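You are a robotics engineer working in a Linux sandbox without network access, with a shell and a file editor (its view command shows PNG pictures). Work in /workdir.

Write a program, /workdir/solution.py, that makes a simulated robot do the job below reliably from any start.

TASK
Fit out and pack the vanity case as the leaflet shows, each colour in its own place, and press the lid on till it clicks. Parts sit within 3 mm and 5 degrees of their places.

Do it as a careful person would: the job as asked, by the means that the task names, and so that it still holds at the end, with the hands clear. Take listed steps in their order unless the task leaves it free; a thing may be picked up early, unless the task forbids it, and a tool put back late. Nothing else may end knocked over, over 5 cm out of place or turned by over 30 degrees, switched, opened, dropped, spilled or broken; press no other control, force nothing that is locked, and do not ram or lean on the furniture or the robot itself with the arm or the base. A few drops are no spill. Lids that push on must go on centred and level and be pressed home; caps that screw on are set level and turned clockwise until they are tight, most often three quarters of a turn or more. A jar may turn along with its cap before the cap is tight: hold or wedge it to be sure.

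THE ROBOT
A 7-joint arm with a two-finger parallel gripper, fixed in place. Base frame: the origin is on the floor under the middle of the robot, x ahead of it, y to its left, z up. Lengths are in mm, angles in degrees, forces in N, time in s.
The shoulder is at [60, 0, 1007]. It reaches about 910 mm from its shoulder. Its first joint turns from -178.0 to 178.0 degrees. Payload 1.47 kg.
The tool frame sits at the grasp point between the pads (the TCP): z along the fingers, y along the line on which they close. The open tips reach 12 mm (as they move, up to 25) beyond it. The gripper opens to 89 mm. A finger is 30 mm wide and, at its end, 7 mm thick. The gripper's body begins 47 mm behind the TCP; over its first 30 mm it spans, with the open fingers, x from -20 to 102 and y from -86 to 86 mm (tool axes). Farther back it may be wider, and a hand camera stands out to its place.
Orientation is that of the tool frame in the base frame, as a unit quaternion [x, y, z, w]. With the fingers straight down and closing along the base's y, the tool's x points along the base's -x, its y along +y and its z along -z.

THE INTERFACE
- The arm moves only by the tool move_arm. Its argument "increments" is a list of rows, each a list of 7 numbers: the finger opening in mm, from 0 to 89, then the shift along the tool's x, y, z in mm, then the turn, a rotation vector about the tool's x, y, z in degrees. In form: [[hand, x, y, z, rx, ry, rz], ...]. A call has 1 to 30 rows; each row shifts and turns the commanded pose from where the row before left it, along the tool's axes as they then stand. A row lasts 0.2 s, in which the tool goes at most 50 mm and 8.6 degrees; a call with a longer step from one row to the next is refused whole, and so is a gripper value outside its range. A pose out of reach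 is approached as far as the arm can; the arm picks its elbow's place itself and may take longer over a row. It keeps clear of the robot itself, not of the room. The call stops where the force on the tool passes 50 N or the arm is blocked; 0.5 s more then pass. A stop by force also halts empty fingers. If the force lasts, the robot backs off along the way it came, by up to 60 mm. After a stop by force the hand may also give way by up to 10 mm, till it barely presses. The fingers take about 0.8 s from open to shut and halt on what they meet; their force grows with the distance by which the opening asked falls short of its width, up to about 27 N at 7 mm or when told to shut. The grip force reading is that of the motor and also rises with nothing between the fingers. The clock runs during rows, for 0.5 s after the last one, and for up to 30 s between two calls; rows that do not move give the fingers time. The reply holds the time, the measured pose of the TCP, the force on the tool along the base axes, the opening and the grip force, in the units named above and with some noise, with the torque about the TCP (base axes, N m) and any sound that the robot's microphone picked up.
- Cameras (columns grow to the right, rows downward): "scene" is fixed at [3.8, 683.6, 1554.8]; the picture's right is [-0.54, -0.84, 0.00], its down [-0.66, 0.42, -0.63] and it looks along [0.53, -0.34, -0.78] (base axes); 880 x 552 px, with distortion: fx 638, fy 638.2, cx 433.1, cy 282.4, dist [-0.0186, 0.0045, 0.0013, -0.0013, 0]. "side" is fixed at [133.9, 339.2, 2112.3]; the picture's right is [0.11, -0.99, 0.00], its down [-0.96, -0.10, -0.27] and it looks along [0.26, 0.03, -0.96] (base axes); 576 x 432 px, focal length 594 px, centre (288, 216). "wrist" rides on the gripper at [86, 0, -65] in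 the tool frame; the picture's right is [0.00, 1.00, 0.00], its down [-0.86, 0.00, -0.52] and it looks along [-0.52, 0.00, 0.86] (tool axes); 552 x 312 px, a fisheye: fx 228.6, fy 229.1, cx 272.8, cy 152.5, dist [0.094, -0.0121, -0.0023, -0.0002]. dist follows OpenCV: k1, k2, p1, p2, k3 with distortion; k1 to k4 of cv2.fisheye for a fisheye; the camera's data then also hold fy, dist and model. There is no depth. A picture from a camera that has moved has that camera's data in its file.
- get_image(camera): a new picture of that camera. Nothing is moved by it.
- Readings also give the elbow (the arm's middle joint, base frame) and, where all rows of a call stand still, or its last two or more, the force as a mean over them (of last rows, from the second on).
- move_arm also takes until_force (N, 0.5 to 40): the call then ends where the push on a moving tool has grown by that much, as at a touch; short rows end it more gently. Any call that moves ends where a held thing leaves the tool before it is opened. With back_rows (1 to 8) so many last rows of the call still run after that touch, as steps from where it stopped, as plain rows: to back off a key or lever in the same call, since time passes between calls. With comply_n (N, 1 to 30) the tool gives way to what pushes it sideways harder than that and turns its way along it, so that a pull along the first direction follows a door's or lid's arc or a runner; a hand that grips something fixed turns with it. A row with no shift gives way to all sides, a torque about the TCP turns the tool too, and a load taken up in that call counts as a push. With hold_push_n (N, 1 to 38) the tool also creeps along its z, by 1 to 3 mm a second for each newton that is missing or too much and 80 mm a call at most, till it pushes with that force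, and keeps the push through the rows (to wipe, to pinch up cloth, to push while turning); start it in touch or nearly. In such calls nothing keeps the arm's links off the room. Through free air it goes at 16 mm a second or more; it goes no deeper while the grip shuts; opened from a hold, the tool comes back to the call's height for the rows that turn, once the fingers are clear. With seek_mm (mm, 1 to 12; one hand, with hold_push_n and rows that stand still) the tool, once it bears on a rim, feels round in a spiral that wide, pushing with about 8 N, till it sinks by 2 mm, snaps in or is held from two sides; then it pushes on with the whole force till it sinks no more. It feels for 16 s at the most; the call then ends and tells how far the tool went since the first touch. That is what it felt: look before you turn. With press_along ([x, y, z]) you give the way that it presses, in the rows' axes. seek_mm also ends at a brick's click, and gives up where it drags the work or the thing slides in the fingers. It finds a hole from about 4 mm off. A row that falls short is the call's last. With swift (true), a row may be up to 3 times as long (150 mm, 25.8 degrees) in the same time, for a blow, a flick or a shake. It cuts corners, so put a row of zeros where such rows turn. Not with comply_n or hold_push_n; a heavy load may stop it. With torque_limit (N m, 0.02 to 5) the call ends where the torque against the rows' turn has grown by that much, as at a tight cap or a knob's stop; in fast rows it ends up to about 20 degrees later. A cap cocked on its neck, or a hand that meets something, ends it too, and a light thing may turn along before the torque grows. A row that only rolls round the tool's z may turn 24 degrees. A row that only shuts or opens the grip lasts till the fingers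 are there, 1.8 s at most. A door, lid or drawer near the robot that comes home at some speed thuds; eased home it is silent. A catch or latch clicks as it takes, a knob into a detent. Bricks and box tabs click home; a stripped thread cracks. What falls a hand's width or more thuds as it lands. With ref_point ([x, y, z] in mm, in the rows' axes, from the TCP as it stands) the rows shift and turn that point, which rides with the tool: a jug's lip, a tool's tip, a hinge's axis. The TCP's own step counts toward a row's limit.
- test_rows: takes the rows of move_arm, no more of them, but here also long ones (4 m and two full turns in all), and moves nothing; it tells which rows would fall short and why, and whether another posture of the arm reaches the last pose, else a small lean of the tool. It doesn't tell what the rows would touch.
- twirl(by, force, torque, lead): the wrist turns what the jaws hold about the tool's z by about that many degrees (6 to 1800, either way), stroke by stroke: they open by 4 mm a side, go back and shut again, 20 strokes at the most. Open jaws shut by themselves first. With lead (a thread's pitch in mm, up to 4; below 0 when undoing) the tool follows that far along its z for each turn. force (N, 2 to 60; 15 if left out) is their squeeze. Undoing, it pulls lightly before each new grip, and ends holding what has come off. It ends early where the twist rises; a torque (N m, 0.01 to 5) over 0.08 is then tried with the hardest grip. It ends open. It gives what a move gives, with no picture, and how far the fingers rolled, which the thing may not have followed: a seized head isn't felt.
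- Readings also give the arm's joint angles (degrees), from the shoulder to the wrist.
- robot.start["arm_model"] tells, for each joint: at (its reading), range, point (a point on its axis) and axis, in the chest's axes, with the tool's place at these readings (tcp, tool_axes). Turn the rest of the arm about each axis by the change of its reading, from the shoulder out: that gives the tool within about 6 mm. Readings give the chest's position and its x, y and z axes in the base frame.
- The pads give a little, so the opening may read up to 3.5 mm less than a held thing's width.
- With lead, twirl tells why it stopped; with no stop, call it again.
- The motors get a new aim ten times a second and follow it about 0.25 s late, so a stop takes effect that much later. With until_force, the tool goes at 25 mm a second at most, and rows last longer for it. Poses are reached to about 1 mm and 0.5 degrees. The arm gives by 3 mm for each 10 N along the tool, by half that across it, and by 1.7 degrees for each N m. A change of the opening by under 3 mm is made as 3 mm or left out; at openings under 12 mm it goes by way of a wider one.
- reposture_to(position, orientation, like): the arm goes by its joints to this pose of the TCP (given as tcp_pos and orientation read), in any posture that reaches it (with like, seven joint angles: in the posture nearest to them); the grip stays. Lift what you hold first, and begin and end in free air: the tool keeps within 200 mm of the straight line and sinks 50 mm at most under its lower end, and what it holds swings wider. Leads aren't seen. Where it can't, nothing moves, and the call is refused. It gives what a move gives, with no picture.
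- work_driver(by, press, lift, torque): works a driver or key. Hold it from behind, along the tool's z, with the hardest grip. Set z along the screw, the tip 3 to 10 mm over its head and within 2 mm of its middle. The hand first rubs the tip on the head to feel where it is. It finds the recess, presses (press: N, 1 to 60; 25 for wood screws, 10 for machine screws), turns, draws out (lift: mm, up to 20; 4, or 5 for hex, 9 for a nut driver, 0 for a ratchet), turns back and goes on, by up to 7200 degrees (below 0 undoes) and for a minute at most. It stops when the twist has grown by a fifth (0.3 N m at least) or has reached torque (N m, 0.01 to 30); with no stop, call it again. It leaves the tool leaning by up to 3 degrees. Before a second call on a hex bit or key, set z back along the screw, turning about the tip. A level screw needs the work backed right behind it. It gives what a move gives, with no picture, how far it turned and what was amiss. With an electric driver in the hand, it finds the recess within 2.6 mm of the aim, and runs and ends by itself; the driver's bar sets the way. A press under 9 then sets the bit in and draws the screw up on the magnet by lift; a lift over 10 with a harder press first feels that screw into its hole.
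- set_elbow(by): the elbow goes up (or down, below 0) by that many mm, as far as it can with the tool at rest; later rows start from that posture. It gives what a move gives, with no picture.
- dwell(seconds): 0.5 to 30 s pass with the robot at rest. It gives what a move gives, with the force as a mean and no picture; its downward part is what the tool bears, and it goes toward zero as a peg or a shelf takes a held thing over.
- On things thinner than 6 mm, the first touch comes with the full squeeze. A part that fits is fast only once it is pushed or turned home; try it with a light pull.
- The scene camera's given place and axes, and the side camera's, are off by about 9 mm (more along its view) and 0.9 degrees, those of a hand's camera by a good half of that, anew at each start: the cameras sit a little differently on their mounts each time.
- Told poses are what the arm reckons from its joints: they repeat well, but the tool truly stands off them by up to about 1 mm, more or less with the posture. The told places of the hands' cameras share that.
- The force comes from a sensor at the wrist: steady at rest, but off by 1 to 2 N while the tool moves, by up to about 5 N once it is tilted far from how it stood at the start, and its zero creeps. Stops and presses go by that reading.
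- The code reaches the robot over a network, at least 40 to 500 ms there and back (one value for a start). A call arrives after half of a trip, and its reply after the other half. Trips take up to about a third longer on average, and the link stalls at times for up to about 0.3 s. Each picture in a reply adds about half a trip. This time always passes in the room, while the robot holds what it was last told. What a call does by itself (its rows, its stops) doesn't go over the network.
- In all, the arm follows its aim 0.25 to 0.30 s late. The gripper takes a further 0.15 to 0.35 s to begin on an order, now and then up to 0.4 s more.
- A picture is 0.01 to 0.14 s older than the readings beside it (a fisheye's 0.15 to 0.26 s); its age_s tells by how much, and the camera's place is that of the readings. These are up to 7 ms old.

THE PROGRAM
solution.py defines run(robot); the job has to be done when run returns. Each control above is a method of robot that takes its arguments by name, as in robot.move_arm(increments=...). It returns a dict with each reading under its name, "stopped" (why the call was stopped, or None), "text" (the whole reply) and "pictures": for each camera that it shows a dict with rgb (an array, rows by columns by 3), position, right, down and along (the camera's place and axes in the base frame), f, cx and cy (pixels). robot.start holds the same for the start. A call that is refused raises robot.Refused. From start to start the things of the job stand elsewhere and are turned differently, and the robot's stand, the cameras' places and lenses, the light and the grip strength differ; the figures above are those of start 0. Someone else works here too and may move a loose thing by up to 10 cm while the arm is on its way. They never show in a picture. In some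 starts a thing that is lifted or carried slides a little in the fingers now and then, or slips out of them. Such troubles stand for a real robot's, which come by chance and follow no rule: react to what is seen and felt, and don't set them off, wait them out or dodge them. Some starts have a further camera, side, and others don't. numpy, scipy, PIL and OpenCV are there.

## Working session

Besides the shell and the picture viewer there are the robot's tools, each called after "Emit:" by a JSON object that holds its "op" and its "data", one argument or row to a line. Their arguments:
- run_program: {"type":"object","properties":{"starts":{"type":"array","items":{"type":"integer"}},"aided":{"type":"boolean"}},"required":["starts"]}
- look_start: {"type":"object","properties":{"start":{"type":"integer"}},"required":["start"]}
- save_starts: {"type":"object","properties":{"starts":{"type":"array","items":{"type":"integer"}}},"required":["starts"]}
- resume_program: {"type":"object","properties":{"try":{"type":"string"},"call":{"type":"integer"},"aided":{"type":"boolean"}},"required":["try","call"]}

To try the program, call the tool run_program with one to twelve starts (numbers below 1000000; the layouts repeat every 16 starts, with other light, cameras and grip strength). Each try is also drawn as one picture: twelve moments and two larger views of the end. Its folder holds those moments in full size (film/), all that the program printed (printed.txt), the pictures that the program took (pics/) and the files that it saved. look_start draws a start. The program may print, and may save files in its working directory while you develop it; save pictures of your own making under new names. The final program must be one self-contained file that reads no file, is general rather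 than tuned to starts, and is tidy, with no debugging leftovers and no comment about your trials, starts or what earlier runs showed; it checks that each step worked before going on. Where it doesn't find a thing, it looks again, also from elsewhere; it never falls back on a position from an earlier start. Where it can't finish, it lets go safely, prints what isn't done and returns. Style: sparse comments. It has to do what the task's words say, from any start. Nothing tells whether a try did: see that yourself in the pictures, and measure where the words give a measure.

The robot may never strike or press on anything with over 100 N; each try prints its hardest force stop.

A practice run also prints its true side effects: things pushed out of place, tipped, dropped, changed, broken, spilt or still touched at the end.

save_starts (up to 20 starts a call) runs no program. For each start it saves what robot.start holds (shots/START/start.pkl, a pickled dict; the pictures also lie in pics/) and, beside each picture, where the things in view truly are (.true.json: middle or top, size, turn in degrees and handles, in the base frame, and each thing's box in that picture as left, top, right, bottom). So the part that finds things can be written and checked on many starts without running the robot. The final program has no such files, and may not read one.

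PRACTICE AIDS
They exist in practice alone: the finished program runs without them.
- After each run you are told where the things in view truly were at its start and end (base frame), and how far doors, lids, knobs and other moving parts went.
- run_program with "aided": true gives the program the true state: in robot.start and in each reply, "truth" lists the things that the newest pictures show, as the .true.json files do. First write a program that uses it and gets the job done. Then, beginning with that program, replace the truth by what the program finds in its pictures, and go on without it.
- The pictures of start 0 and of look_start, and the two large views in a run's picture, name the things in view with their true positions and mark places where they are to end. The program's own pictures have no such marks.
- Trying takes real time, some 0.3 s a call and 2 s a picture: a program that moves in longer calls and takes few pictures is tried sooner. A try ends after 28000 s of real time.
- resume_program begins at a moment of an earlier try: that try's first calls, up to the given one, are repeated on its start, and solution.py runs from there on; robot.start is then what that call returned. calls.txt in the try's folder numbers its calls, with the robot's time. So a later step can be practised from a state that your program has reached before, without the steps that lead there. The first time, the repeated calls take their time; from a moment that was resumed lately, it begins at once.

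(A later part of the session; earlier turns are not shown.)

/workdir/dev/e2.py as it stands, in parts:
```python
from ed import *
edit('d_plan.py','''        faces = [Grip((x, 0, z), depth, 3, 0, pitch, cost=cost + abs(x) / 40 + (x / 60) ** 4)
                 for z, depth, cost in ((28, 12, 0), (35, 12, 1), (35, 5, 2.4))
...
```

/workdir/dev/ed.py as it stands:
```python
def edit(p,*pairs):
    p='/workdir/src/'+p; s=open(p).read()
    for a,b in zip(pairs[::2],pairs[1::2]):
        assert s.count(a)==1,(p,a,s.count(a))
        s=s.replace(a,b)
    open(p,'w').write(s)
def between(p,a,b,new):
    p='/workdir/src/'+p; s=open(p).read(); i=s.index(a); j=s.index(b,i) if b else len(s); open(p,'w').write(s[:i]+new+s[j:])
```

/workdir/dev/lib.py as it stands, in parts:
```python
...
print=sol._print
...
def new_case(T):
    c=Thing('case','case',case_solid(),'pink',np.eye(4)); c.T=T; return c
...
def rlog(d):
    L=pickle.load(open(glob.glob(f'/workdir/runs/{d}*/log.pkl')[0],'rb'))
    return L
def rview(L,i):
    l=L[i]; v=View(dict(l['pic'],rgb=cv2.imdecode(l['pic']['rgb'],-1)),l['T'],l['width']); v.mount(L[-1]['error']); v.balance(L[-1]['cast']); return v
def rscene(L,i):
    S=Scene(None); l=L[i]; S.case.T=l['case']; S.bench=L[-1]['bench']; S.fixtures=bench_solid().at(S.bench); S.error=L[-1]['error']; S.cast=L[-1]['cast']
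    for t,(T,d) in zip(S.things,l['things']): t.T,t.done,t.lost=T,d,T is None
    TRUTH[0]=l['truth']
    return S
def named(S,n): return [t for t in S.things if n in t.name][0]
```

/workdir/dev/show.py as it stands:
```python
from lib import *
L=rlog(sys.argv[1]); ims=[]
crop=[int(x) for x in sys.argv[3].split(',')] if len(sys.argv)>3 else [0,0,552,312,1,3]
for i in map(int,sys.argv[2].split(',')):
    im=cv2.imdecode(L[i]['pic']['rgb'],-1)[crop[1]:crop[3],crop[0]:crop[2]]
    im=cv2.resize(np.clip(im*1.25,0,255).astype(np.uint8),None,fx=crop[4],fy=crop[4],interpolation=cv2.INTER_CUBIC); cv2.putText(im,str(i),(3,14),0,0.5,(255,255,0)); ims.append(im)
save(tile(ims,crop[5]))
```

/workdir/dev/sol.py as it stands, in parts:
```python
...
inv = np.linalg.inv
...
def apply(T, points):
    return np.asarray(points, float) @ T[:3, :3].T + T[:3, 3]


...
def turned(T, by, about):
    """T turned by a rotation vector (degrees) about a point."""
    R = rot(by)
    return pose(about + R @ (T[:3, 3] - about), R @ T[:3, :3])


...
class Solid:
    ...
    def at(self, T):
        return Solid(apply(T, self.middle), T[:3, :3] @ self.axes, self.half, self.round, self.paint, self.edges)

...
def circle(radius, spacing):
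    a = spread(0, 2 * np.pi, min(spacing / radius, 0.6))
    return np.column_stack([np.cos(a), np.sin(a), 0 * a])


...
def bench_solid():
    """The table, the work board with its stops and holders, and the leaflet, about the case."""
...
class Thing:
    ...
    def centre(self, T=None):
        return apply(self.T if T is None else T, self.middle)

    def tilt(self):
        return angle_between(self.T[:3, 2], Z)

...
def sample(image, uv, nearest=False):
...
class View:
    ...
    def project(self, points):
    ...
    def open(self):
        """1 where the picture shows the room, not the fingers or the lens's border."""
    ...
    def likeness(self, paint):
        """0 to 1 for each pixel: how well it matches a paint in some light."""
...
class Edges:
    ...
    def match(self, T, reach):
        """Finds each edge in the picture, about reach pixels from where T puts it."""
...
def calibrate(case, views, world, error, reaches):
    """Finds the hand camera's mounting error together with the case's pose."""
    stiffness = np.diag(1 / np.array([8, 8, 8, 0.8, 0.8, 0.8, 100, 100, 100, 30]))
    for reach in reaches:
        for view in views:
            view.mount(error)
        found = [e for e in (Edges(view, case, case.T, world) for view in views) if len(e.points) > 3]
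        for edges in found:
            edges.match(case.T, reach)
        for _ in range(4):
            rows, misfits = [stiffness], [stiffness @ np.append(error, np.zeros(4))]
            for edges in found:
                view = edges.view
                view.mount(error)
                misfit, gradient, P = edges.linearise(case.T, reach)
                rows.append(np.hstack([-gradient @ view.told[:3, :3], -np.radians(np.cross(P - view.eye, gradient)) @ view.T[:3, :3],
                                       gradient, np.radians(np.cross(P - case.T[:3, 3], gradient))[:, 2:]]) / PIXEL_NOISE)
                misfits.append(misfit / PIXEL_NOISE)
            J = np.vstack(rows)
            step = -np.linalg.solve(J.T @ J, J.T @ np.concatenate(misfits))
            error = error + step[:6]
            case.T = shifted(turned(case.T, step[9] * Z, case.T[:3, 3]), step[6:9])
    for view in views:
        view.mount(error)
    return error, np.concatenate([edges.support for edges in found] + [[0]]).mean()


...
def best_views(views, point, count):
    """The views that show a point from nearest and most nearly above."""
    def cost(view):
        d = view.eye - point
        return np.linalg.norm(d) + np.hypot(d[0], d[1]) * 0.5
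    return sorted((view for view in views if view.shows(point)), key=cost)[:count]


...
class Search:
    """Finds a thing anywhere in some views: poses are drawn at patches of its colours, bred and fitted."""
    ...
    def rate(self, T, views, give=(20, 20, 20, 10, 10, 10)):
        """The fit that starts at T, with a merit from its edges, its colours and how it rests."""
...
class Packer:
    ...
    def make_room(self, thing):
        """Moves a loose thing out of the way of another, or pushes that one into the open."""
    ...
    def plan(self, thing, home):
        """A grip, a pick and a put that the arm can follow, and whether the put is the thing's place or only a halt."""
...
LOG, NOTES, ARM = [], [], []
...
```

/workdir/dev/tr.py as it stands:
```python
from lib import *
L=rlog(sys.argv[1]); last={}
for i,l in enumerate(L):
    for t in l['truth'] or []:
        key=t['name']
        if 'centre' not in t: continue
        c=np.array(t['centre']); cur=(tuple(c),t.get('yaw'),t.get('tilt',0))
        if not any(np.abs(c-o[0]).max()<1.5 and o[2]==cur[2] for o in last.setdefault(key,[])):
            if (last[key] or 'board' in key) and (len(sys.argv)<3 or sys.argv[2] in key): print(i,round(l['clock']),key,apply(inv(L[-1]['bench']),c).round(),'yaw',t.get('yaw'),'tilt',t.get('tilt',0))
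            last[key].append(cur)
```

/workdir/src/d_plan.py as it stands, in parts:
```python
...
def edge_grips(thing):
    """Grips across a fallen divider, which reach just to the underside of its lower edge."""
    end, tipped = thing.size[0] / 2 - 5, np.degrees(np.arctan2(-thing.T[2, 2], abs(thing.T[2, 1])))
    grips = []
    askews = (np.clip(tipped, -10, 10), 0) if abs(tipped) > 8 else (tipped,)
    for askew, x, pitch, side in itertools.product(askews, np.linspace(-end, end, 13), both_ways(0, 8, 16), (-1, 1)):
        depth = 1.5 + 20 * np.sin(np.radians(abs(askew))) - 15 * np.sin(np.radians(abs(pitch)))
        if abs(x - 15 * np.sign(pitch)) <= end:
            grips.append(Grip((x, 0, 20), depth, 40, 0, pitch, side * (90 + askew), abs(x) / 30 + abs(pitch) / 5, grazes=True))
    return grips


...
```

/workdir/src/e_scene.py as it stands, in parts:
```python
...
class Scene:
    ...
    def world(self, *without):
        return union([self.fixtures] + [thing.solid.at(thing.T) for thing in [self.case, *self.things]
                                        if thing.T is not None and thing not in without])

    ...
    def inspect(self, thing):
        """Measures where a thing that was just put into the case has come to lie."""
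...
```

```bash
cd /workdir; for s in 71 66; do grep -v "locate.*\(pot\|bottle\|lipstick\|lid\|tray\|compact\)" runs/025_start$s/notes.txt | sed -n '7,34p' | cut -c1-170; echo; done; grep -v "feel\| case \|p10 \|plan inf" runs/025_start73/notes.txt | cut -c1-170
```

```text
  43.9 p10  plan 3.04 (0.30 0.84 1.90 38 29)
  77.4 p11  recheck orange lipstick 1.63 0.85 125 1.06 err [-0.2 -1.3  0.4] yaw -0 tilt 23
  84.4 p11  take orange lipstick 19.90 [ 0.35 -0.97 -0.  ] [0.  0.  0.3] [ -7.  64. -17.  48.  21.  73.  20.]
  84.4 p12  in hand 0.98 0.98 0.59 97 [-0.21  0.04 -0.18] [-0.    0.   -0.01] 19.90 err [-0.8  0.   0.4] yaw 0 tilt 23
  93.7 p13  in hand 1.13 1.13 0.60 98 [0.26 0.11 0.04] [-0.02  0.12  0.08] 19.90 err [-0.2 -0.6 -0.1] yaw -0 tilt 1
 100.6 p13  feel 4 False 4.06 [ 0.14 -0.14  0.4 ] [-0.01  0.06  0.  ]
 103.9 p13  feel -1 True -0.41 [0.07 0.35 0.4 ] [-0.11  0.06 -0.02]
 107.8 p13  plan 2.40 (2.40 0.00 0.00 21 14)
 114.2 p14  recheck long divider 1.61 0.77 93 0.26 err [-0.7 -0.4  0.4] yaw -0 tilt 0
 120.7 p14  take long divider 2.90 [ 0.17  0.36 -0.57] [-0.1  0.   0.4] [ 40.  24. -20. 114.  11.  44.  59.]
 127.6 p14  TESTDROP long divider 0.07
 127.6 p14  REPLY None thud 14.80 [555.4 202.6 913. ] False
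 130.7 p14  PRINT long divider: test drop
 142.6 p16  locate long divider [1.68 1.67 1.67] err [-0.5 -0.   0.4] yaw -0 tilt 67
 142.6 p16  plan inf None
 142.6 p16  plan inf None
 142.6 p16  plan inf None
 142.6 p16  PRINT long divider: there is no way to grip it
 142.6 p16  push inf None
 142.6 p16  push inf None
 177.8 p18  locate long divider [1.64 1.64 1.64] err [-0.5  0.1  0.2] yaw 180 tilt 67
 177.8 p18  plan inf None
 177.8 p18  plan inf None
 177.8 p18  plan inf None
 177.8 p18  PRINT long divider: there is no way to grip it
 177.8 p18  push inf None
 177.8 p18  push inf None
 212.9 p20  locate long divider [1.65 1.65 1.64] err [-0.7  0.2  0.2] yaw -180 tilt 67

  44.8 p10  plan 2.31 (1.00 1.31 0.00 15 14)
  77.5 p11  recheck long divider 1.81 0.86 91 0.54 err [-0.5 -1.3  0.5] yaw -0 tilt 0
  84.4 p11  take long divider 2.90 [ 0.07 -0.34  0.1 ] [-0.2 -0.1  0.5] [ 22.  26.  -6. 110.   4.  43.  59.]
  92.3 p11  TESTDROP long divider 0.17
  92.3 p11  REPLY None thud 14.70 [600.  176.9 906.1] False
  95.0 p11  PRINT long divider: test drop
 108.5 p13  locate long divider [1.05 0.97 0.43] err [  1.5   0.4 -12.7] yaw -180 tilt 63
 120.1 p16  locate long divider [1.78 1.75 1.74] err [-0.4 -1.1  0.2] yaw -180 tilt 63
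 120.1 p16  plan inf None
 120.1 p16  plan inf None
 120.1 p16  plan inf None
 120.1 p16  PRINT long divider: there is no way to grip it
 120.1 p16  push inf None
 120.1 p16  push inf None
 155.2 p18  locate long divider [1.62 1.62 1.62] err [-0.6  0.3 -7.3] yaw 0 tilt 63
 155.2 p18  plan inf None
 155.2 p18  plan inf None
 155.2 p18  plan inf None
 155.2 p18  PRINT long divider: there is no way to grip it
 155.2 p18  push inf None
 155.2 p18  push inf None
 190.4 p20  locate long divider [1.62 1.62 1.57] err [-0.3 -1.7  0.2] yaw 0 tilt 63
 190.4 p20  plan inf None
 190.4 p20  plan inf None
 190.4 p20  plan inf None
 190.4 p20  PRINT long divider: there is no way to grip it
 190.4 p20  push inf None
 190.4 p20  push inf None

  15.8 p1   contorted [-128.   -28.6  137.4   98.5   48.8   66.  -142. ]
  23.5 p1   straightened [ 24.3  -5.2   0.8 100.8   0.2  84.4  -0.4]
  31.0 p3   calibrated [  5.07   1.48 -22.38  -0.18   0.27   0.58] 0.77 [633.65 278.75 760.31]
  85.9 p11  recheck long divider 1.59 0.76 94 1.17 err [0.  0.2 1.4] yaw -0 tilt 0
  92.8 p11  take long divider 2.90 [ 0.29  0.06 -0.15] [0.1 0.3 0.2] [-103.  -44.  116.  112.   49.   56.   35.]
 100.0 p11  TESTDROP long divider 0.01
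 102.9 p11  PRINT long divider: test drop
 116.1 p13  locate long divider [1.94 1.94 0.63] err [ 0.3 -0.4  1.8] yaw 180 tilt 99
 116.1 p13  PRINT long divider: there is no way to grip it
 116.1 p13  push 7.25 [50.   0.7  0. ]
 160.4 p13  pushed False -0.96 [54.36  0.82 -1.46] [-0.3  0.1  0.3] None
 164.9 p13  contorted [-97.8 -36.  121.7 114.1  39.   52.2 -42.8]
 172.0 p13  straightened [ 29.7  -5.4  -0.2 101.1   0.1  84.1  -0.1]
 177.6 p15  locate long divider [1.82 0.52] err [ 0.  -1.5  0.9] yaw -180 tilt 91
 177.6 p15  plan 11.02 (2.76 0.40 7.86 52 49)
 200.5 p16  recheck long divider 1.66 0.71 163 1.25 err [ 1.  -1.   0.9] yaw -180 tilt 91
 211.9 p16  take long divider 40.10 [0.4  0.14 2.56] [-1.7 -0.1  4.1] [ 29.  45. -25.  87.  25.  56.  39.]
 245.9 p19  locate long divider [1.92 0.  ] err [ 0.5 -0.7  1.2] yaw -1 tilt 90
 245.9 p19  plan 7.74 (0.57 7.11 0.06 31 14)
 251.6 p20  recheck long divider 1.41 0.54 101 2.03 err [ 0.2 -2.4  1.2] yaw -1 tilt 90
 261.5 p20  take long divider 3.20 [-0.43  0.16 -0.1 ] [-1.  -0.2  0.7] [-26.  75.  79. 117.  37. -36. -10.]
 276.7 p21  PRINT long divider: it has slid in the fingers
 313.4 p24  locate long divider [1.67 1.67 1.67] err [ 0.3 -0.7  0.6] yaw 180 tilt 0
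 313.4 p24  plan 0.00 (0.00 0.00 0.00 21 14)
 321.3 p25  recheck long divider 1.56 0.75 94 0.55 err [ 0.6 -0.4  0.6] yaw 179 tilt 0
 328.0 p25  take long divider 2.90 [-0.18 -0.2   0.04] [-0.3  0.3  0.5] [ 23.  16.  28. 130. -13.  36. -28.]
 379.6 p28  inspect long divider 0.72 1.46 228 [-0.23  0.07 -0.16] [0.29 0.15] err [ 0.  -1.8  0.7] yaw 180 tilt 0
 379.6 p28  PRINT long divider: in place
 379.6 p28  plan 0.90 (0.57 0.09 0.25 21 14)
 384.8 p29  recheck left short divider 1.59 0.74 97 0.83 err [0.8 0.2 1.6] yaw -0 tilt 0
 391.6 p29  take left short divider 2.90 [-0.   -0.04  0.33] [-0.7  0.   0.6] [ 15.  15.  11. 130.  -3.  34.  74.]
 400.0 p29  TESTDROP left short divider 0.21
 402.9 p29  PRINT left short divider: test drop
 416.3 p31  locate left short divider [1.96 1.94 0.59] err [-0.1 -0.4  2.5] yaw 0 tilt 90
 416.3 p31  plan 8.29 (0.36 0.10 7.83 52 49)
 446.8 p32  recheck left short divider 1.80 0.79 130 1.19 err [ 1.1 -0.2  2.5] yaw 0 tilt 90
 457.5 p32  take left short divider 40.10 [ 0.12 -0.58  3.48] [0.6 0.4 3.5] [  4.  19.  26. 126. -14.  37.  69.]
 484.6 p35  locate left short divider [1.74 0.  ] err [ 0.7 -1.6  1.3] yaw -0 tilt 90
 484.6 p35  plan 8.42 (0.57 7.26 0.59 31 14)
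 489.3 p36  recheck left short divider 1.27 0.45 138 1.51 err [ 1.9 -1.9  1.2] yaw -1 tilt 90
 499.2 p36  take left short divider 2.90 [-0.05  0.51 -0.09] [-0.2  0.3  1.2] [ -6.  75.  53.  52.   7.  83. -20.]
 515.0 p37  PRINT left short divider: it has slid in the fingers
 549.9 p40  locate left short divider [1.52 1.5  1.5 ] err [-1.3  2.3  2.6] yaw 180 tilt 0
 549.9 p40  plan 0.86 (0.57 0.12 0.17 21 14)
 559.3 p41  recheck left short divider 1.30 0.74 95 1.18 err [-0.3  1.9  2.6] yaw 180 tilt 0
 566.1 p41  take left short divider 2.90 [-0.18  0.52  0.17] [0.1 0.1 0.6] [ -6.   8.  51. 145. -16.  23. -76.]
 583.2 p42  PRINT left short divider: it has slid in the fingers
 619.0 p45  locate left short divider [1.56 1.49 1.46] err [-1.7  2.5  2.8] yaw 180 tilt 0
 619.0 p45  plan 0.85 (0.57 0.12 0.17 21 14)
 627.6 p46  recheck left short divider 1.33 0.74 95 0.64 err [-2.   2.1  2.8] yaw 180 tilt 0
 634.6 p46  take left short divider 2.90 [ 0.24 -0.17  0.66] [0.3 0.4 0.3] [ -5.   8.  50. 144. -15.  24. -78.]
 682.2 p49  inspect left short divider 0.65 1.31 262 [-0.34  0.25  0.24] [0.44 0.41] err [ 0.6 -1.4  1.1] yaw -1 tilt 0
 682.2 p49  PRINT left short divider: in place
 682.2 p49  plan 0.81 (0.57 0.03 0.21 21 14)
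 687.3 p50  recheck right short divider 1.67 0.84 95 0.82 err [ 0.8 -1.4  1.2] yaw -0 tilt 0
 694.2 p50  take right short divider 2.90 [ 0.51  0.22 -0.09] [0.5 0.9 0.5] [ -4.  24.  19. 117. -11.  42.  67.]
 702.2 p50  TESTDROP right short divider 0.07
 705.3 p50  PRINT right short divider: test drop
 719.3 p52  locate right short divider [1.99 1.99 0.26] err [-0.4 -0.3  1.6] yaw -0 tilt 90
 719.3 p52  plan 8.39 (0.36 0.10 7.93 52 49)
 749.0 p53  recheck right short divider 1.92 0.86 130 1.73 err [ 1.2 -0.4  1.6] yaw -0 tilt 90
 759.8 p53  take right short divider 40.10 [-0.34  0.43  5.59] [0.4 0.5 0.3] [ -4.  26.  19. 116. -13.  40.  75.]
 787.4 p56  locate right short divider [1.75 0.  ] err [ 0.4 -1.   1.4] yaw 0 tilt 90
 787.4 p56  plan 8.63 (0.57 7.39 0.67 31 14)
 792.2 p57  recheck right short divider 1.26 0.44 138 1.64 err [ 1.8 -1.3  1.4] yaw -0 tilt 90
 802.0 p57  take right short divider 2.90 [ 0.37  0.46 -0.3 ] [ 0.  -0.3  1.5] [ -6.  76.  55.  51.   5.  84. -19.]
 822.0 p58  PRINT right short divider: it has slid in the fingers
 855.4 p60  contorted [-89.2  17.6 140.7 159.2 -21.4   9.4  23.4]
 863.1 p60  straightened [ 56.3  -5.    1.6 100.7   0.3  84.5  -0.3]
 866.2 p61  locate right short divider [1.48 1.45 1.45] err [-0.9  1.4  2.8] yaw -0 tilt 0
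 866.2 p61  plan 0.85 (0.57 0.07 0.21 21 14)
 873.3 p62  recheck right short divider 1.31 0.76 95 0.76 err [-0.3  1.   2.8] yaw -0 tilt 0
 880.1 p62  take right short divider 2.90 [ 0.34 -0.04  0.47] [ 0.2  0.  -0.4] [ 66.   6. -19. 143.   3.  26. -90.]
 902.3 p63  PRINT right short divider: it has slid in the fingers
 937.9 p66  locate right short divider [1.5  1.48 1.47] err [-0.9  1.2  3.1] yaw 180 tilt 0
 937.9 p66  plan 0.88 (0.57 0.09 0.21 21 14)
 946.7 p67  recheck right short divider 1.31 0.75 95 1.31 err [0.1 0.5 3.1] yaw 180 tilt 0
 954.1 p67  take right short divider 2.90 [-0.07 -0.39  0.44] [ 0.  -0.1  0.3] [ 51.   5.  -5. 144.  -0.  24. -88.]
 976.3 p68  PRINT right short divider: it has slid in the fingers
1011.3 p71  locate right short divider [1.48 1.47 1.47] err [-1.7  1.   2.6] yaw -0 tilt 0
1011.3 p71  plan 0.85 (0.57 0.07 0.21 21 14)
1020.2 p72  recheck right short divider 1.41 0.80 95 0.30 err [-1.9  0.9  2.6] yaw -0 tilt 0
1027.0 p72  take right short divider 2.90 [-0.7  -0.23 -0.1 ] [-0.4 -0.7  0. ] [ 37.   6.   9. 143.  -3.  27. -86.]
1075.4 p75  inspect right short divider 0.66 1.31 263 [-0.34  0.39  0.3 ] [0.55 0.38] err [ 0.5 -0.5  1.2] yaw -0 tilt 0
1075.4 p75  PRINT right short divider: in place
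1079.3 p75  PRINT Not done: red bottle, purple bottle, teal bottle, green pot, blue pot, yellow pot, tray, silver lipstick, orange lipstick, black lipstick, compact, lid
cpu 176
```

```bash
cd /workdir; grep -B3 "it has slid" runs/025_start7[23]/notes.txt | cut -c10-170 | grep -v "^--" | grep -v " case "; grep -h calibrated runs/01[3-8]*/notes.txt runs/02*/notes.txt | cut -c24-100 | sort -u | head -40
```

```text
start72/notes.txt- 450.5 p31  feel 68.00 False 68.12 [ 0.21  0.5  -0.6 ] [-0.08  0.04  0.02]
start72/notes.txt- 456.3 p31  feel 68.00 True 82.44 [0.64 0.35 0.4 ] [-0.06 -0.02  0.  ]
start72/notes.txt: 456.3 p31  PRINT long divider: it has slid in the fingers

start72/notes.txt- 748.4 p48  take left short divider 3.20 [0.18 0.01 0.46] [ 0.9 -1.   0.4] [ 15.  65.  14.  53.  48.  79. -31.]
start72/notes.txt- 766.5 p49  feel 68.00 True 70.09 [ 0.28  0.14 -0.1 ] [-0.05  0.05  0.04]
start72/notes.txt: 766.5 p49  PRINT left short divider: it has slid in the fingers

start73/notes.txt- 261.5 p20  take long divider 3.20 [-0.43  0.16 -0.1 ] [-1.  -0.2  0.7] [-26.  75.  79. 117.  37. -36. -10.]
start73/notes.txt- 276.7 p21  feel 68.00 True 80.56 [-1.06 -0.07  0.5 ] [ 0.01 -0.16  0.01]
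start73/notes.txt: 276.7 p21  PRINT long divider: it has slid in the fingers

start73/notes.txt- 499.2 p36  take left short divider 2.90 [-0.05  0.51 -0.09] [-0.2  0.3  1.2] [ -6.  75.  53.  52.   7.  83. -20.]
start73/notes.txt- 515.0 p37  feel 68.00 True 72.57 [-0.35  0.21  0.6 ] [-0.06 -0.04  0.  ]
start73/notes.txt: 515.0 p37  PRINT left short divider: it has slid in the fingers

start73/notes.txt- 566.1 p41  take left short divider 2.90 [-0.18  0.52  0.17] [0.1 0.1 0.6] [ -6.   8.  51. 145. -16.  23. -76.]
start73/notes.txt- 583.2 p42  feel 68.00 True 80.76 [-0.21  0.35  0.2 ] [-0.07 -0.01  0.01]
start73/notes.txt: 583.2 p42  PRINT left short divider: it has slid in the fingers

start73/notes.txt- 817.1 p58  feel 68.00 False 69.29 [-0.    0.57  1.6 ] [-0.06 -0.01  0.02]
start73/notes.txt- 822.0 p58  feel 68.00 False 69.75 [-0.43  0.85  1.9 ] [ 0.22 -0.03  0.03]
start73/notes.txt: 822.0 p58  PRINT right short divider: it has slid in the fingers

start73/notes.txt- 896.9 p63  feel 68.00 False 68.60 [ 0.   -0.14  0.2 ] [0.01 0.   0.02]
start73/notes.txt- 902.3 p63  feel 68.00 True 74.84 [0.07 0.07 0.7 ] [0.07 0.06 0.03]
start73/notes.txt: 902.3 p63  PRINT right short divider: it has slid in the fingers

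start73/notes.txt- 970.9 p68  feel 68.00 False 68.21 [ 0.14 -0.42  0.1 ] [0.04 0.04 0.02]
start73/notes.txt- 976.3 p68  feel 68.00 True 74.74 [-0.14 -0.28  0.  ] [0.05 0.01 0.03]
start73/notes.txt: 976.3 p68  PRINT right short divider: it has slid in the fingers
[  5.07   1.48 -22.38  -0.18   0.27   0.58] 0.77 [633.65 278.75 760.31]
[  5.09   1.33 -21.97  -0.2    0.25   0.51] 0.77 [633.61 278.88 759.97]
[ -0.27   4.85 -11.04   0.04   0.85   0.51] 0.79 [634.01 420.66 757.62]
[ 0.56  4.39 10.18 -0.46 -0.29 -0.15] 0.81 [526.33 244.54 757.61]
[ 0.82  2.04 -8.64  0.64  0.25  0.22] 0.81 [455.32 314.83 757.19]
[ 1.12 -4.02 -0.   -0.36  0.34  0.33] 0.80 [527.91 245.83 756.52]
[ 1.84 -1.7   7.48  0.32  0.09 -0.12] 0.82 [633.82 422.69 758.82]
[ 2.29 -3.31  0.97 -0.17 -0.15 -0.05] 0.84 [634.82 349.9  758.75]
[ 2.8  -3.36  5.83  0.16 -0.07 -0.05] 0.80 [668.31 244.9  758.27]
[ 3.79  1.77  7.16  0.01 -0.15  0.08] 0.78 [599.42 386.95 758.58]
[ 3.99 -3.65 10.03  0.34 -0.12 -0.48] 0.82 [634.56 420.85 757.67]
[ 4.01 -3.67  9.96  0.33 -0.12 -0.52] 0.81 [634.53 420.87 757.75]
[ 5.55  2.95 13.2  -0.15  0.42  0.12] 0.79 [633.77 280.89 758.06]
[ 6.44 -4.42 -4.56  0.03 -0.17 -0.16] 0.78 [633.01 280.35 757.47]
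[ 6.76 -3.96 -4.91  0.11 -0.25 -0.06] 0.79 [632.94 280.3  757.8 ]
[-0.19  2.38 -5.29  0.44  0.07 -0.16] 0.83 [631.97 279.53 757.18]
[-0.29 -0.92 -1.87  0.02 -0.23  0.02] 0.83 [457.38 316.6  757.36]
[-1.21  3.58  1.95 -0.1   0.09  0.08] 0.84 [598.12 315.02 757.94]
[-1.9  -0.88 -1.17  0.23 -0.25 -0.5 ] 0.82 [634.38 350.91 757.49]
[-2.29 -0.84 -1.07  0.25 -0.17 -0.49] 0.82 [634.42 350.92 757.4 ]
[-2.31 -1.62 -5.82 -0.33  0.47 -0.21] 0.85 [632.67 348.87 758.2 ]
[-2.58  7.07 -1.24  0.06  0.57  0.12] 0.81 [632.41 421.15 757.22]
[-3.14  0.71 11.56 -0.34 -0.15 -0.43] 0.81 [597.96 386.62 757.96]
[-3.54  2.89 -7.8   0.48  0.26  0.48] 0.81 [667.84 243.39 757.83]
[-3.55  2.84 -7.35  0.5   0.28  0.48] 0.81 [667.88 243.37 757.47]
[-3.59  3.01 -7.78  0.5   0.29  0.43] 0.81 [667.76 243.36 757.88]
[-3.64  3.17 -7.86  0.53  0.3   0.43] 0.81 [667.73 243.32 757.97]
[-4.02  5.19 -7.25 -0.03  0.12  0.16] 0.80 [456.99 316.06 759.32]
[-4.05  5.08 -7.05 -0.04  0.13  0.04] 0.80 [456.94 316.13 759.18]
[3.76 2.71 1.04 0.2  0.19 0.06] 0.82 [633.29 280.62 756.9 ]
```

```bash
cd /workdir/dev; python3 show.py 025_start71 15,16 >/dev/null; cp ../v/a.png ../v/b.png; python3 show.py 025_start66 14,16 > /dev/null; python3 -c "
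import cv2,numpy as np
cv2.imwrite('../v/a.png',np.vstack([cv2.imread('../v/b.png'),cv2.imread('../v/a.png')]))"; python3 tr.py 025_start71 long;  python3 tr.py 025_start66 long
```

```text
15 140 long divider [   0. -102.    9.] yaw -45.0 tilt 67
12 106 long divider [  1. -92.  10.] yaw -45.0 tilt 63
```

View /workdir/v/a.png

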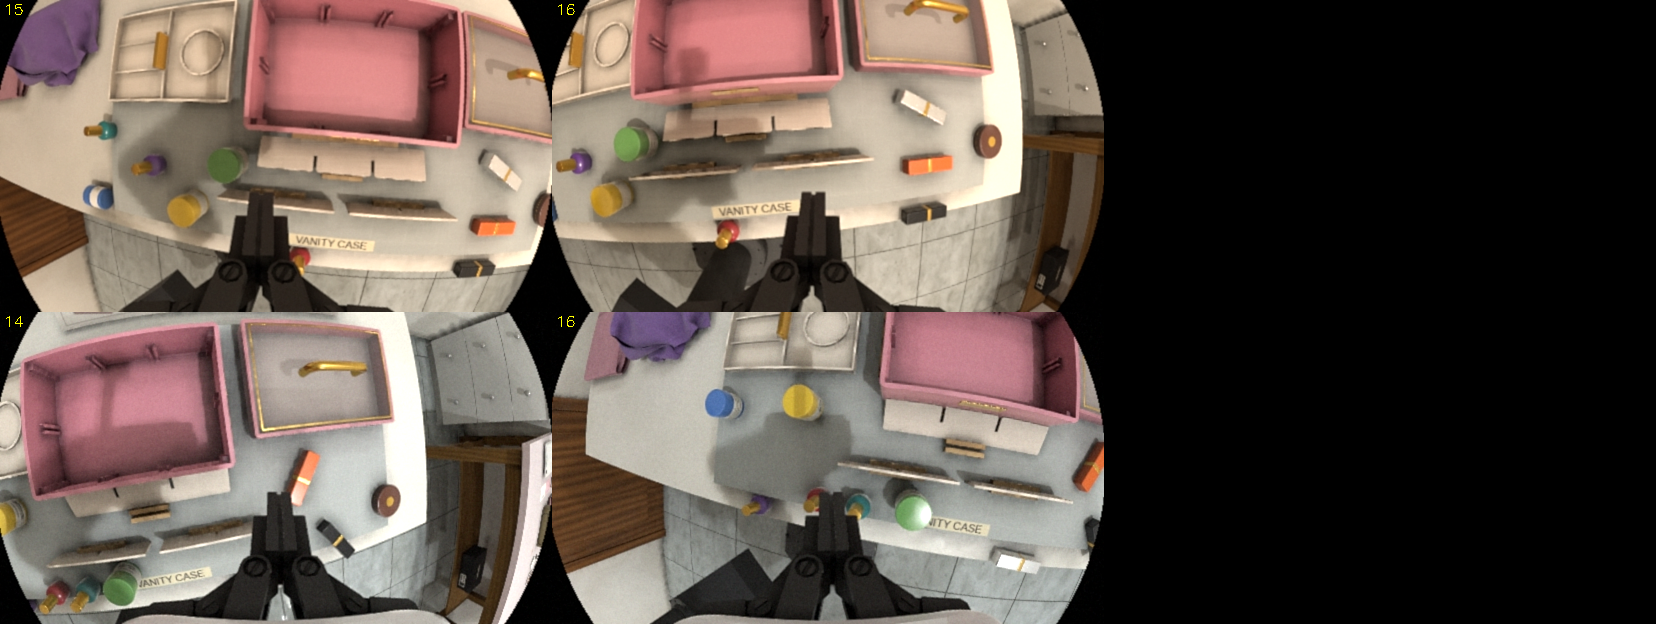

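```bash
cd /workdir/dev; python3 tr.py 025_start73 divider;  python3 tr.py 025_start72 divider; sed -n '/ 880.1 /,/ 940.9/p' ../runs/025_start73/notes.txt | cut -c1-160
```

```text
0 10 short divider [  78. -158.   19.] yaw -45.0 tilt 0
12 113 long divider [  -0. -102.   11.] yaw -44.0 tilt 99
14 175 long divider [ 50. -96.  10.] yaw -44.0 tilt 91
17 227 long divider [-96.  60.  99.] yaw 135.0 tilt 84
18 243 long divider [-96.  61.  70.] yaw 135.0 tilt 90
21 270 long divider [ -2.   1. 105.] yaw 135.0 tilt 2
22 289 long divider [-260. -141.  105.] yaw -90.0 tilt 1
23 311 long divider [-259. -141.   19.] yaw -90.0 tilt 0
26 341 long divider [ -1.   0. 120.] yaw 135.0 tilt 0
27 377 long divider [-0.  1. 24.] yaw 135.0 tilt 0
30 414 short divider [ -69. -140.   12.] yaw -30.0 tilt 90
33 467 short divider [-97.  60. 100.] yaw 45.0 tilt 91
34 482 short divider [-97.  61.  70.] yaw 45.0 tilt 90
37 508 short divider [-36.   1. 112.] yaw 45.0 tilt 0
38 524 short divider [-241. -180.  110.] yaw 135.0 tilt 0
39 547 short divider [-241. -180.   19.] yaw 135.0 tilt 0
42 577 short divider [-36.  -2. 104.] yaw 45.0 tilt 0
43 593 short divider [-237. -180.   97.] yaw 135.0 tilt 5
44 616 short divider [-234. -181.   19.] yaw 135.0 tilt 0
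47 645 short divider [-35.  -2. 117.] yaw 45.0 tilt 0
48 680 short divider [-36.  -0.  24.] yaw 45.0 tilt 0
51 717 short divider [  73. -156.   12.] yaw -51.0 tilt 90
54 771 short divider [-96.  60. 103.] yaw 45.0 tilt 90
55 785 short divider [-96.  60.  70.] yaw 45.0 tilt 90
58 811 short divider [ 35.  -0. 115.] yaw 45.0 tilt 0
59 833 short divider [-242. -181.  114.] yaw 135.0 tilt 1
63 891 short divider [ 34.  -2. 117.] yaw 45.0 tilt 1
64 912 short divider [-240. -181.  112.] yaw 135.0 tilt 5
68 965 short divider [ 35.  -2. 113.] yaw 45.0 tilt 4
69 986 short divider [-241. -180.  113.] yaw 135.0 tilt 4
73 1038 short divider [ 34.  -2. 118.] yaw 45.0 tilt 0
74 1073 short divider [34. -1. 24.] yaw 45.0 tilt 0
0 8 short divider [  78. -161.   20.] yaw -45.0 tilt 0
15 158 long divider [   5. -101.   12.] yaw -45.0 tilt 98
17 217 long divider [-46. -96.  11.] yaw -45.0 tilt 96
20 273 long divider [ 97. -62. 111.] yaw 45.0 tilt 89
21 292 long divider [ 96. -61.  71.] yaw 45.0 tilt 90
24 336 long divider [15. -0. 40.] yaw -13.0 tilt 100
27 395 long divider [ 96. -60. 103.] yaw 45.0 tilt 91
31 443 long divider [ -1.  -1. 112.] yaw -45.0 tilt 5
32 465 long divider [ 159. -120.  111.] yaw -45.0 tilt 5
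33 491 long divider [ 159. -121.   20.] yaw -45.0 tilt 0
36 518 long divider [ -0.  -0. 121.] yaw -45.0 tilt 0
37 558 long divider [ 0.  1. 25.] yaw -45.0 tilt 0
40 601 short divider [ -65. -123.   11.] yaw -27.0 tilt 70
42 657 short divider [ -80. -122.    8.] yaw -29.0 tilt 88
45 712 short divider [-95.  61. 100.] yaw 44.0 tilt 91
46 728 short divider [-95.  62.  71.] yaw 44.0 tilt 90
49 758 short divider [-35.   0. 114.] yaw 45.0 tilt 1
50 779 short divider [-139. -120.  114.] yaw -45.0 tilt 1
51 805 short divider [-139. -119.   20.] yaw -45.0 tilt 0
54 834 short divider [-35.   0. 121.] yaw 45.0 tilt 0
55 872 short divider [-35.   0.  25.] yaw 45.0 tilt 0
58 914 short divider [  63. -126.   20.] yaw -22.0 tilt 0
61 945 short divider [ 35.  -0. 120.] yaw 45.0 tilt 0
62 984 short divider [34.  1. 25.] yaw 45.0 tilt 0
 880.1 p62  take right short divider 2.90 [ 0.34 -0.04  0.47] [ 0.2  0.  -0.4] [ 66.   6. -19. 143.   3.  26. -90.]
 890.7 p63  case 0.82 280 [ 0.29 -0.74  0.  ] 0.01
 896.9 p63  feel 68.00 False 68.60 [ 0.   -0.14  0.2 ] [0.01 0.   0.02]
 902.3 p63  feel 68.00 True 74.84 [0.07 0.07 0.7 ] [0.07 0.06 0.03]
 902.3 p63  PRINT right short divider: it has slid in the fingers
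 919.4 p64  feel 4 True 12.79 [-0.07 -0.35 -0.1 ] [0.01 0.06 0.03]
 923.3 p64  feel 0 False 0.69 [ 0.07  0.21 -0.1 ] [-0.05  0.02  0.01]
 937.9 p66  locate right short divider [1.5  1.48 1.47] err [-0.9  1.2  3.1] yaw 180 tilt 0
 937.9 p66  plan 0.88 (0.57 0.09 0.21 21 14)
 946.7 p67  recheck right short divider 1.31 0.75 95 1.31 err [0.1 0.5 3.1] yaw 180 tilt 0
 954.1 p67  take right short divider 2.90 [-0.07 -0.39  0.44] [ 0.  -0.1  0.3] [ 51.   5.  -5. 144.  -0.  24. -88.]
 964.6 p68  case 0.82 280 [ 0.19 -0.87  0.  ] -0.00
 970.9 p68  feel 68.00 False 68.21 [ 0.14 -0.42  0.1 ] [0.04 0.04 0.02]
 976.3 p68  feel 68.00 True 74.74 [-0.14 -0.28  0.  ] [0.05 0.01 0.03]
 976.3 p68  PRINT right short divider: it has slid in the fingers
 993.6 p69  feel 4 True 9.38 [ 0.28 -0.14  0.4 ] [-0.02  0.11  0.02]
 997.1 p69  feel 0 False -0.14 [-0.14 -0.28  0.2 ] [0.01 0.   0.01]
1011.3 p71  locate right short divider [1.48 1.47 1.47] err [-1.7  1.   2.6] yaw -0 tilt 0
1011.3 p71  plan 0.85 (0.57 0.07 0.21 21 14)
1020.2 p72  recheck right short divider 1.41 0.80 95 0.30 err [-1.9  0.9  2.6] yaw -0 tilt 0
1027.0 p72  take right short divider 2.90 [-0.7  -0.23 -0.1 ] [-0.4 -0.7  0. ] [ 37.   6.   9. 143.  -3.  27. -86.]
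1037.5 p73  case 0.82 277 [ 0.19 -0.72  0.  ] 0.03
1043.7 p73  feel 68.00 False 67.66 [ 0.35 -0.49  0.2 ] [0.06 0.07 0.02]
1048.6 p73  feel 68.00 False 68.30 [ 0.21 -0.07  0.  ] [-0.01  0.06  0.02]
1053.5 p73  feel 57.00 False 56.84 [ 0.07 -0.35  0.  ] [0.04 0.02 0.02]
1061.2 p73  feel 4 False 5.59 [0.84 3.96 1.2 ] [-0.03  0.07  0.04]
1064.3 p73  feel -0.50 True 1.64 [0.49 0.07 0.2 ] [0.04 0.06 0.04]
1075.4 p75  case 0.78 199 [ 0.11 -1.19  0.  ] 0.02
1075.4 p75  inspect right short divider 0.66 1.31 263 [-0.34  0.39  0.3 ] [0.55 0.38] err [ 0.5 -0.5  1.2] yaw -0 tilt 0
1075.4 p75  PRINT right short divider: in place
1079.3 p75  PRINT Not done: red bottle, purple bottle, teal bottle, green pot, blue pot, yellow pot, tray, silver lipstick, orange lipstick, black lipstick, com
cpu 176
```

```bash
cd /workdir/dev; cat > t28.py <<'E'
from lib import *
import inspect
for run in sys.argv[1:]:
    L=rlog(run); V=[rview(L,i) for i in range(11)]
    for prior in ('8, 8, 8, 0.8','8, 8, 25, 0.8','100, 100, 100, 0.8'):
        code=inspect.getsource(calibrate).replace('8, 8, 8, 0.8',prior); g=dict(vars(sol)); exec(code,g)
        case=new_case(L[-1]['bench'].copy())
        e,q=g['calibrate'](case,V,bench_solid().at(case.T),L[-1]['error'],(2.5,1.5,1,1,1,1))
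        print(run,prior,e,round(q,3),case.T[:3,3])
E
python3 t28.py 025_start73 021_start111 025_start71 015_start48; cat ../runs/025_start73/pics/0*5_wrist.json | head -c 900
```

```text
025_start73 8, 8, 8, 0.8 [  5.67   1.82 -20.79   0.05   0.19   0.17] 0.764 [633.49 278.88 758.86]
025_start73 8, 8, 25, 0.8 [  5.66   1.86 -20.91   0.06   0.19   0.17] 0.765 [633.47 278.87 758.97]
025_start73 100, 100, 100, 0.8 [  5.66   1.87 -20.92   0.06   0.19   0.17] 0.765 [633.47 278.86 758.98]
021_start111 8, 8, 8, 0.8 [  0.18   5.04 -11.     0.09   0.75   0.62] 0.798 [634.03 420.63 757.58]
021_start111 8, 8, 25, 0.8 [  0.18   5.06 -11.05   0.09   0.75   0.62] 0.798 [634.02 420.63 757.62]
021_start111 100, 100, 100, 0.8 [  0.18   5.08 -11.05   0.09   0.75   0.62] 0.798 [634.02 420.63 757.64]
025_start71 8, 8, 8, 0.8 [ 6.65 -3.78 -5.13  0.11 -0.23  0.1 ] 0.769 [633.01 280.14 758.14]
025_start71 8, 8, 25, 0.8 [ 6.65 -3.78 -5.15  0.11 -0.23  0.1 ] 0.769 [633.01 280.13 758.15]
025_start71 100, 100, 100, 0.8 [ 6.66 -3.78 -5.15  0.11 -0.23  0.1 ] 0.769 [633.01 280.13 758.15]
015_start48 8, 8, 8, 0.8 [-2.6   7.22 -1.24  0.11  0.59 -0.01] 0.801 [632.35 421.24 757.19]
015_start48 8, 8, 25, 0.8 [-2.6   7.23 -1.24  0.11  0.59 -0.01] 0.801 [632.35 421.24 757.2 ]
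015_start48 100, 100, 100, 0.8 [-2.6   7.25 -1.26  0.11  0.59 -0.01] 0.801 [632.35 421.24 757.22]
{"position": [578.2, 231.3, 965.6], "right": [0.7468, -0.6454, -0.1604], "down": [-0.6376, -0.7635, 0.1025], "along": [-0.1886, 0.0257, -0.9817], "f": 228.6, "cx": 272.8, "cy": 152.5, "fy": 229.1, "dist": [0.094, -0.0121, -0.0023, -0.0002], "model": "fisheye", "age_s": 0.187}
```

```bash
cd /workdir/dev && python3 - <<'E'
from ed import *
edit('d_plan.py',
'''    """Grips across a fallen divider, which reach just to the underside of its lower edge."""''',
'''    """Grips across a fallen divider, which reach just past its lower edge. If it lies much askew in them,
    the squeeze stands it up, which is harmless only while its top edge is the higher one."""''',
'(np.clip(tipped, -10, 10), 0)','(np.clip(tipped, -32, 17), 0)',
'depth = 1.5 + 20 * np.sin(np.radians(abs(askew))) - 15','depth = max(1.5, 20 * np.sin(np.radians(abs(askew)))) - 15')
E
cat > t29.py <<'E'
"""t29.py RUN PIC NAME: what the planner does with the thing as found at that picture"""
from lib import *
class A(Arm):
    def __init__(s): s.shoulder=np.array([60,0,1007.])
    def can_follow(s,w): return True
    def contorted(s): return False
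args=sys.argv[1:]
for run,i,name in zip(args[::3],args[1::3],args[2::3]):
    L=rlog(run); S=rscene(L,int(i)); S.arm=A(); th=named(S,name)
    P=Packer.__new__(Packer); P.arm=S.arm; P.scene=S; P.placings,P.halts=collections.Counter(),collections.Counter(); NOTES.clear(); t0=time.time()
    print(run,i,apply(inv(S.bench),th.centre()).round(),th.tilt().round())
    try:
        g,pick,put,direct=P.plan(th,True); print('  plan',g.width,g.cost,direct,apply(inv(S.bench),th.centre(put.T)).round())
    except Cramped:
        P.push=lambda *a:print('  push',a[2]@S.bench[:3,:3]); P.shift_aside=lambda o:print('  aside',o.name); P.make_room(th)
    print('  ',[n[11:] for n in NOTES],round(time.time()-t0))
E
python3 t29.py 025_start71 17 long 025_start66 17 long 025_start72 41 left
```

```text
025_start71 17 [  -0. -102.    9.] 66.0
  aside green pot
   [' plan inf None', ' plan inf None', ' plan inf None', ' push inf None', ' push 7.83 [-50.     0.01   0.  ]', ' push 7.83 [-50.     0.01   0.  ]', ' push 7.83 [-50.     0.01   0.  ]', ' push 7.83 [-50.     0.01   0.  ]', ' push 7.83 [-50.     0.01   0.  ]', ' push 7.83 [-50.     0.01   0.  ]', ' push 7.83 [-50.     0.01   0.  ]', ' push inf None'] 93
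025_start66 17 [  0. -93.  10.] 61.0
  push [-65.     0.01   0.  ]
   [' plan inf None', ' plan inf None', ' plan inf None', ' push 8.74 [-65.     0.01   0.  ]'] 23
025_start72 41 [ -66. -118.  121.] 7.0
  plan 3 0.5680753086419753 True [-35.   1.  25.]
   [' plan 0.75 (0.57 0.09 0.10 21 14)'] 0
```

```bash
cd /workdir/dev; cat > t30.py <<'E'
from lib import *
import re
for d in sorted(glob.glob('/workdir/runs/01[3-5]*')+glob.glob('/workdir/runs/021*')):
    run=d.split('/')[-1]; L=None
    for line in open(d+'/notes.txt'):
        m=re.match(r' *[\d.]+ p(\d+) +(locate|inspect) compact',line)
        if not m: continue
        L=L or rlog(run); i=int(m[1])
        if i+1>=len(L): continue
        S=rscene(L,i+1); th=named(S,'compact')
        if th.T is None: continue
        V=best_views([rview(L,k) for k in (range(11) if i==10 else (i-1,i))],th.centre(),3)
        s=Search(th,V,S.world(th),S.bench); a=s.rate(th.T,V); b=s.rate(turned(th.T,180*th.T[:3,0],th.centre()),V)
        pts=apply(th.T,np.vstack([4*circle(4,3)+16.7*Z,[0,0,16.7]])); ring=apply(th.T,16*circle(16,6)+16.5*Z)
        print(run,i,m[2],f'{a.merit:.2f} {b.merit:.2f}',np.array([sample(v.likeness('gold'),v.project(pts)).mean() for v in V]),np.array([np.median(sample(v.tones,v.project(pts))[:,2])-np.median(sample(v.tones,v.project(ring))[:,2]) for v in V]),line.split('tilt')[-1].strip())
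E
python3 t30.py; python3 show.py 021_start111 108,109,113,114
```

```text
013_start32 10 locate 1.63 1.38 [0.9  0.94 0.98] [0.5  0.48 0.45] 0
013_start37 10 locate 1.50 1.26 [0.31 0.93 0.96] [0.31 0.5  0.51] 0
013_start38 10 locate 1.68 1.40 [0.91 0.93 0.99] [0.53 0.5  0.43] 0
013_start41 10 locate 1.23 0.99 [0.   0.93 0.87] [-0.11  0.52  0.48] 0
014_start49 10 locate 1.38 1.20 [0.93 0.96 0.52] [0.52 0.42 0.18] 27
014_start50 10 locate 1.58 1.36 [0.88 0.95 0.98] [0.49 0.46 0.44] 0
014_start50 86 inspect 1.09 0.86 [0.   0.93] [-0.22  0.54] 0
014_start53 10 locate 1.42 1.22 [0.   0.95 0.97] [-0.06  0.45  0.45] 0
014_start53 98 inspect 1.14 0.93 [0.96 0.  ] [ 0.53 -0.18] 0
015_start48 10 locate 1.63 1.38 [0.88 0.93 0.98] [0.49 0.49 0.43] 0
015_start51 10 locate 1.35 1.19 [0.96 0.98 0.12] [0.49 0.35 0.14] 33
015_start51 88 locate 1.53 1.22 [0.89 0.95] [0.59 0.53] 32
015_start51 90 locate 1.56 1.26 [0.88 0.95] [0.59 0.52] 32
015_start51 95 locate 1.31 1.20 [0.93 0.  ] [ 0.55 -0.19] 0
015_start51 100 inspect 1.13 0.96 [0.95 0.  ] [ 0.56 -0.24] 0
015_start51 105 inspect 1.11 0.85 [0.96 0.  ] [ 0.56 -0.24] 0
015_start52 10 locate 1.41 1.16 [0.9  0.91 0.98] [0.57 0.31 0.37] 28
015_start54 10 locate 1.62 1.31 [0.91 0.93 0.99] [0.53 0.5  0.42] 0
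015_start55 10 locate 1.66 1.39 [0.88 0.92 0.98] [0.5  0.49 0.4 ] 0
015_start55 90 inspect 1.03 0.90 [0.95 0.  ] [ 0.56 -0.24] 0
015_start56 10 locate 1.48 1.11 [0.87 0.97 0.92] [0.54 0.51 0.5 ] 0
015_start56 104 inspect 1.15 0.99 [0.   0.95] [-0.17  0.52] 0
015_start56 109 inspect 1.19 1.02 [0.   0.95] [-0.15  0.54] 0
015_start57 10 locate 1.27 1.03 [0.   0.9  0.96] [-0.07  0.49  0.52] 0
015_start57 95 inspect 1.14 0.95 [0.   0.95] [-0.13  0.57] 0
015_start58 10 locate 1.50 1.20 [0.52 0.97 0.83] [0.32 0.52 0.46] 0
015_start58 95 inspect 1.17 1.01 [0.95 0.  ] [ 0.56 -0.1 ] 0
021_start111 10 locate 1.34 1.17 [0.91 0.95 0.62] [0.51 0.36 0.2 ] 28
021_start111 98 locate 1.35 1.15 [0.94 0.02] [0.51 0.12] 0
021_start111 101 locate 1.60 1.29 [0.93 0.95] [0.52 0.63] 0
021_start111 105 locate 1.54 1.22 [0.87 0.94] [0.47 0.59] 0
021_start111 109 locate 1.06 1.21 [0.04 0.06] [0.01 0.01] 180
021_start111 114 inspect 0.81 0.87 [0.   0.04] [-0.1   0.04] 180
```

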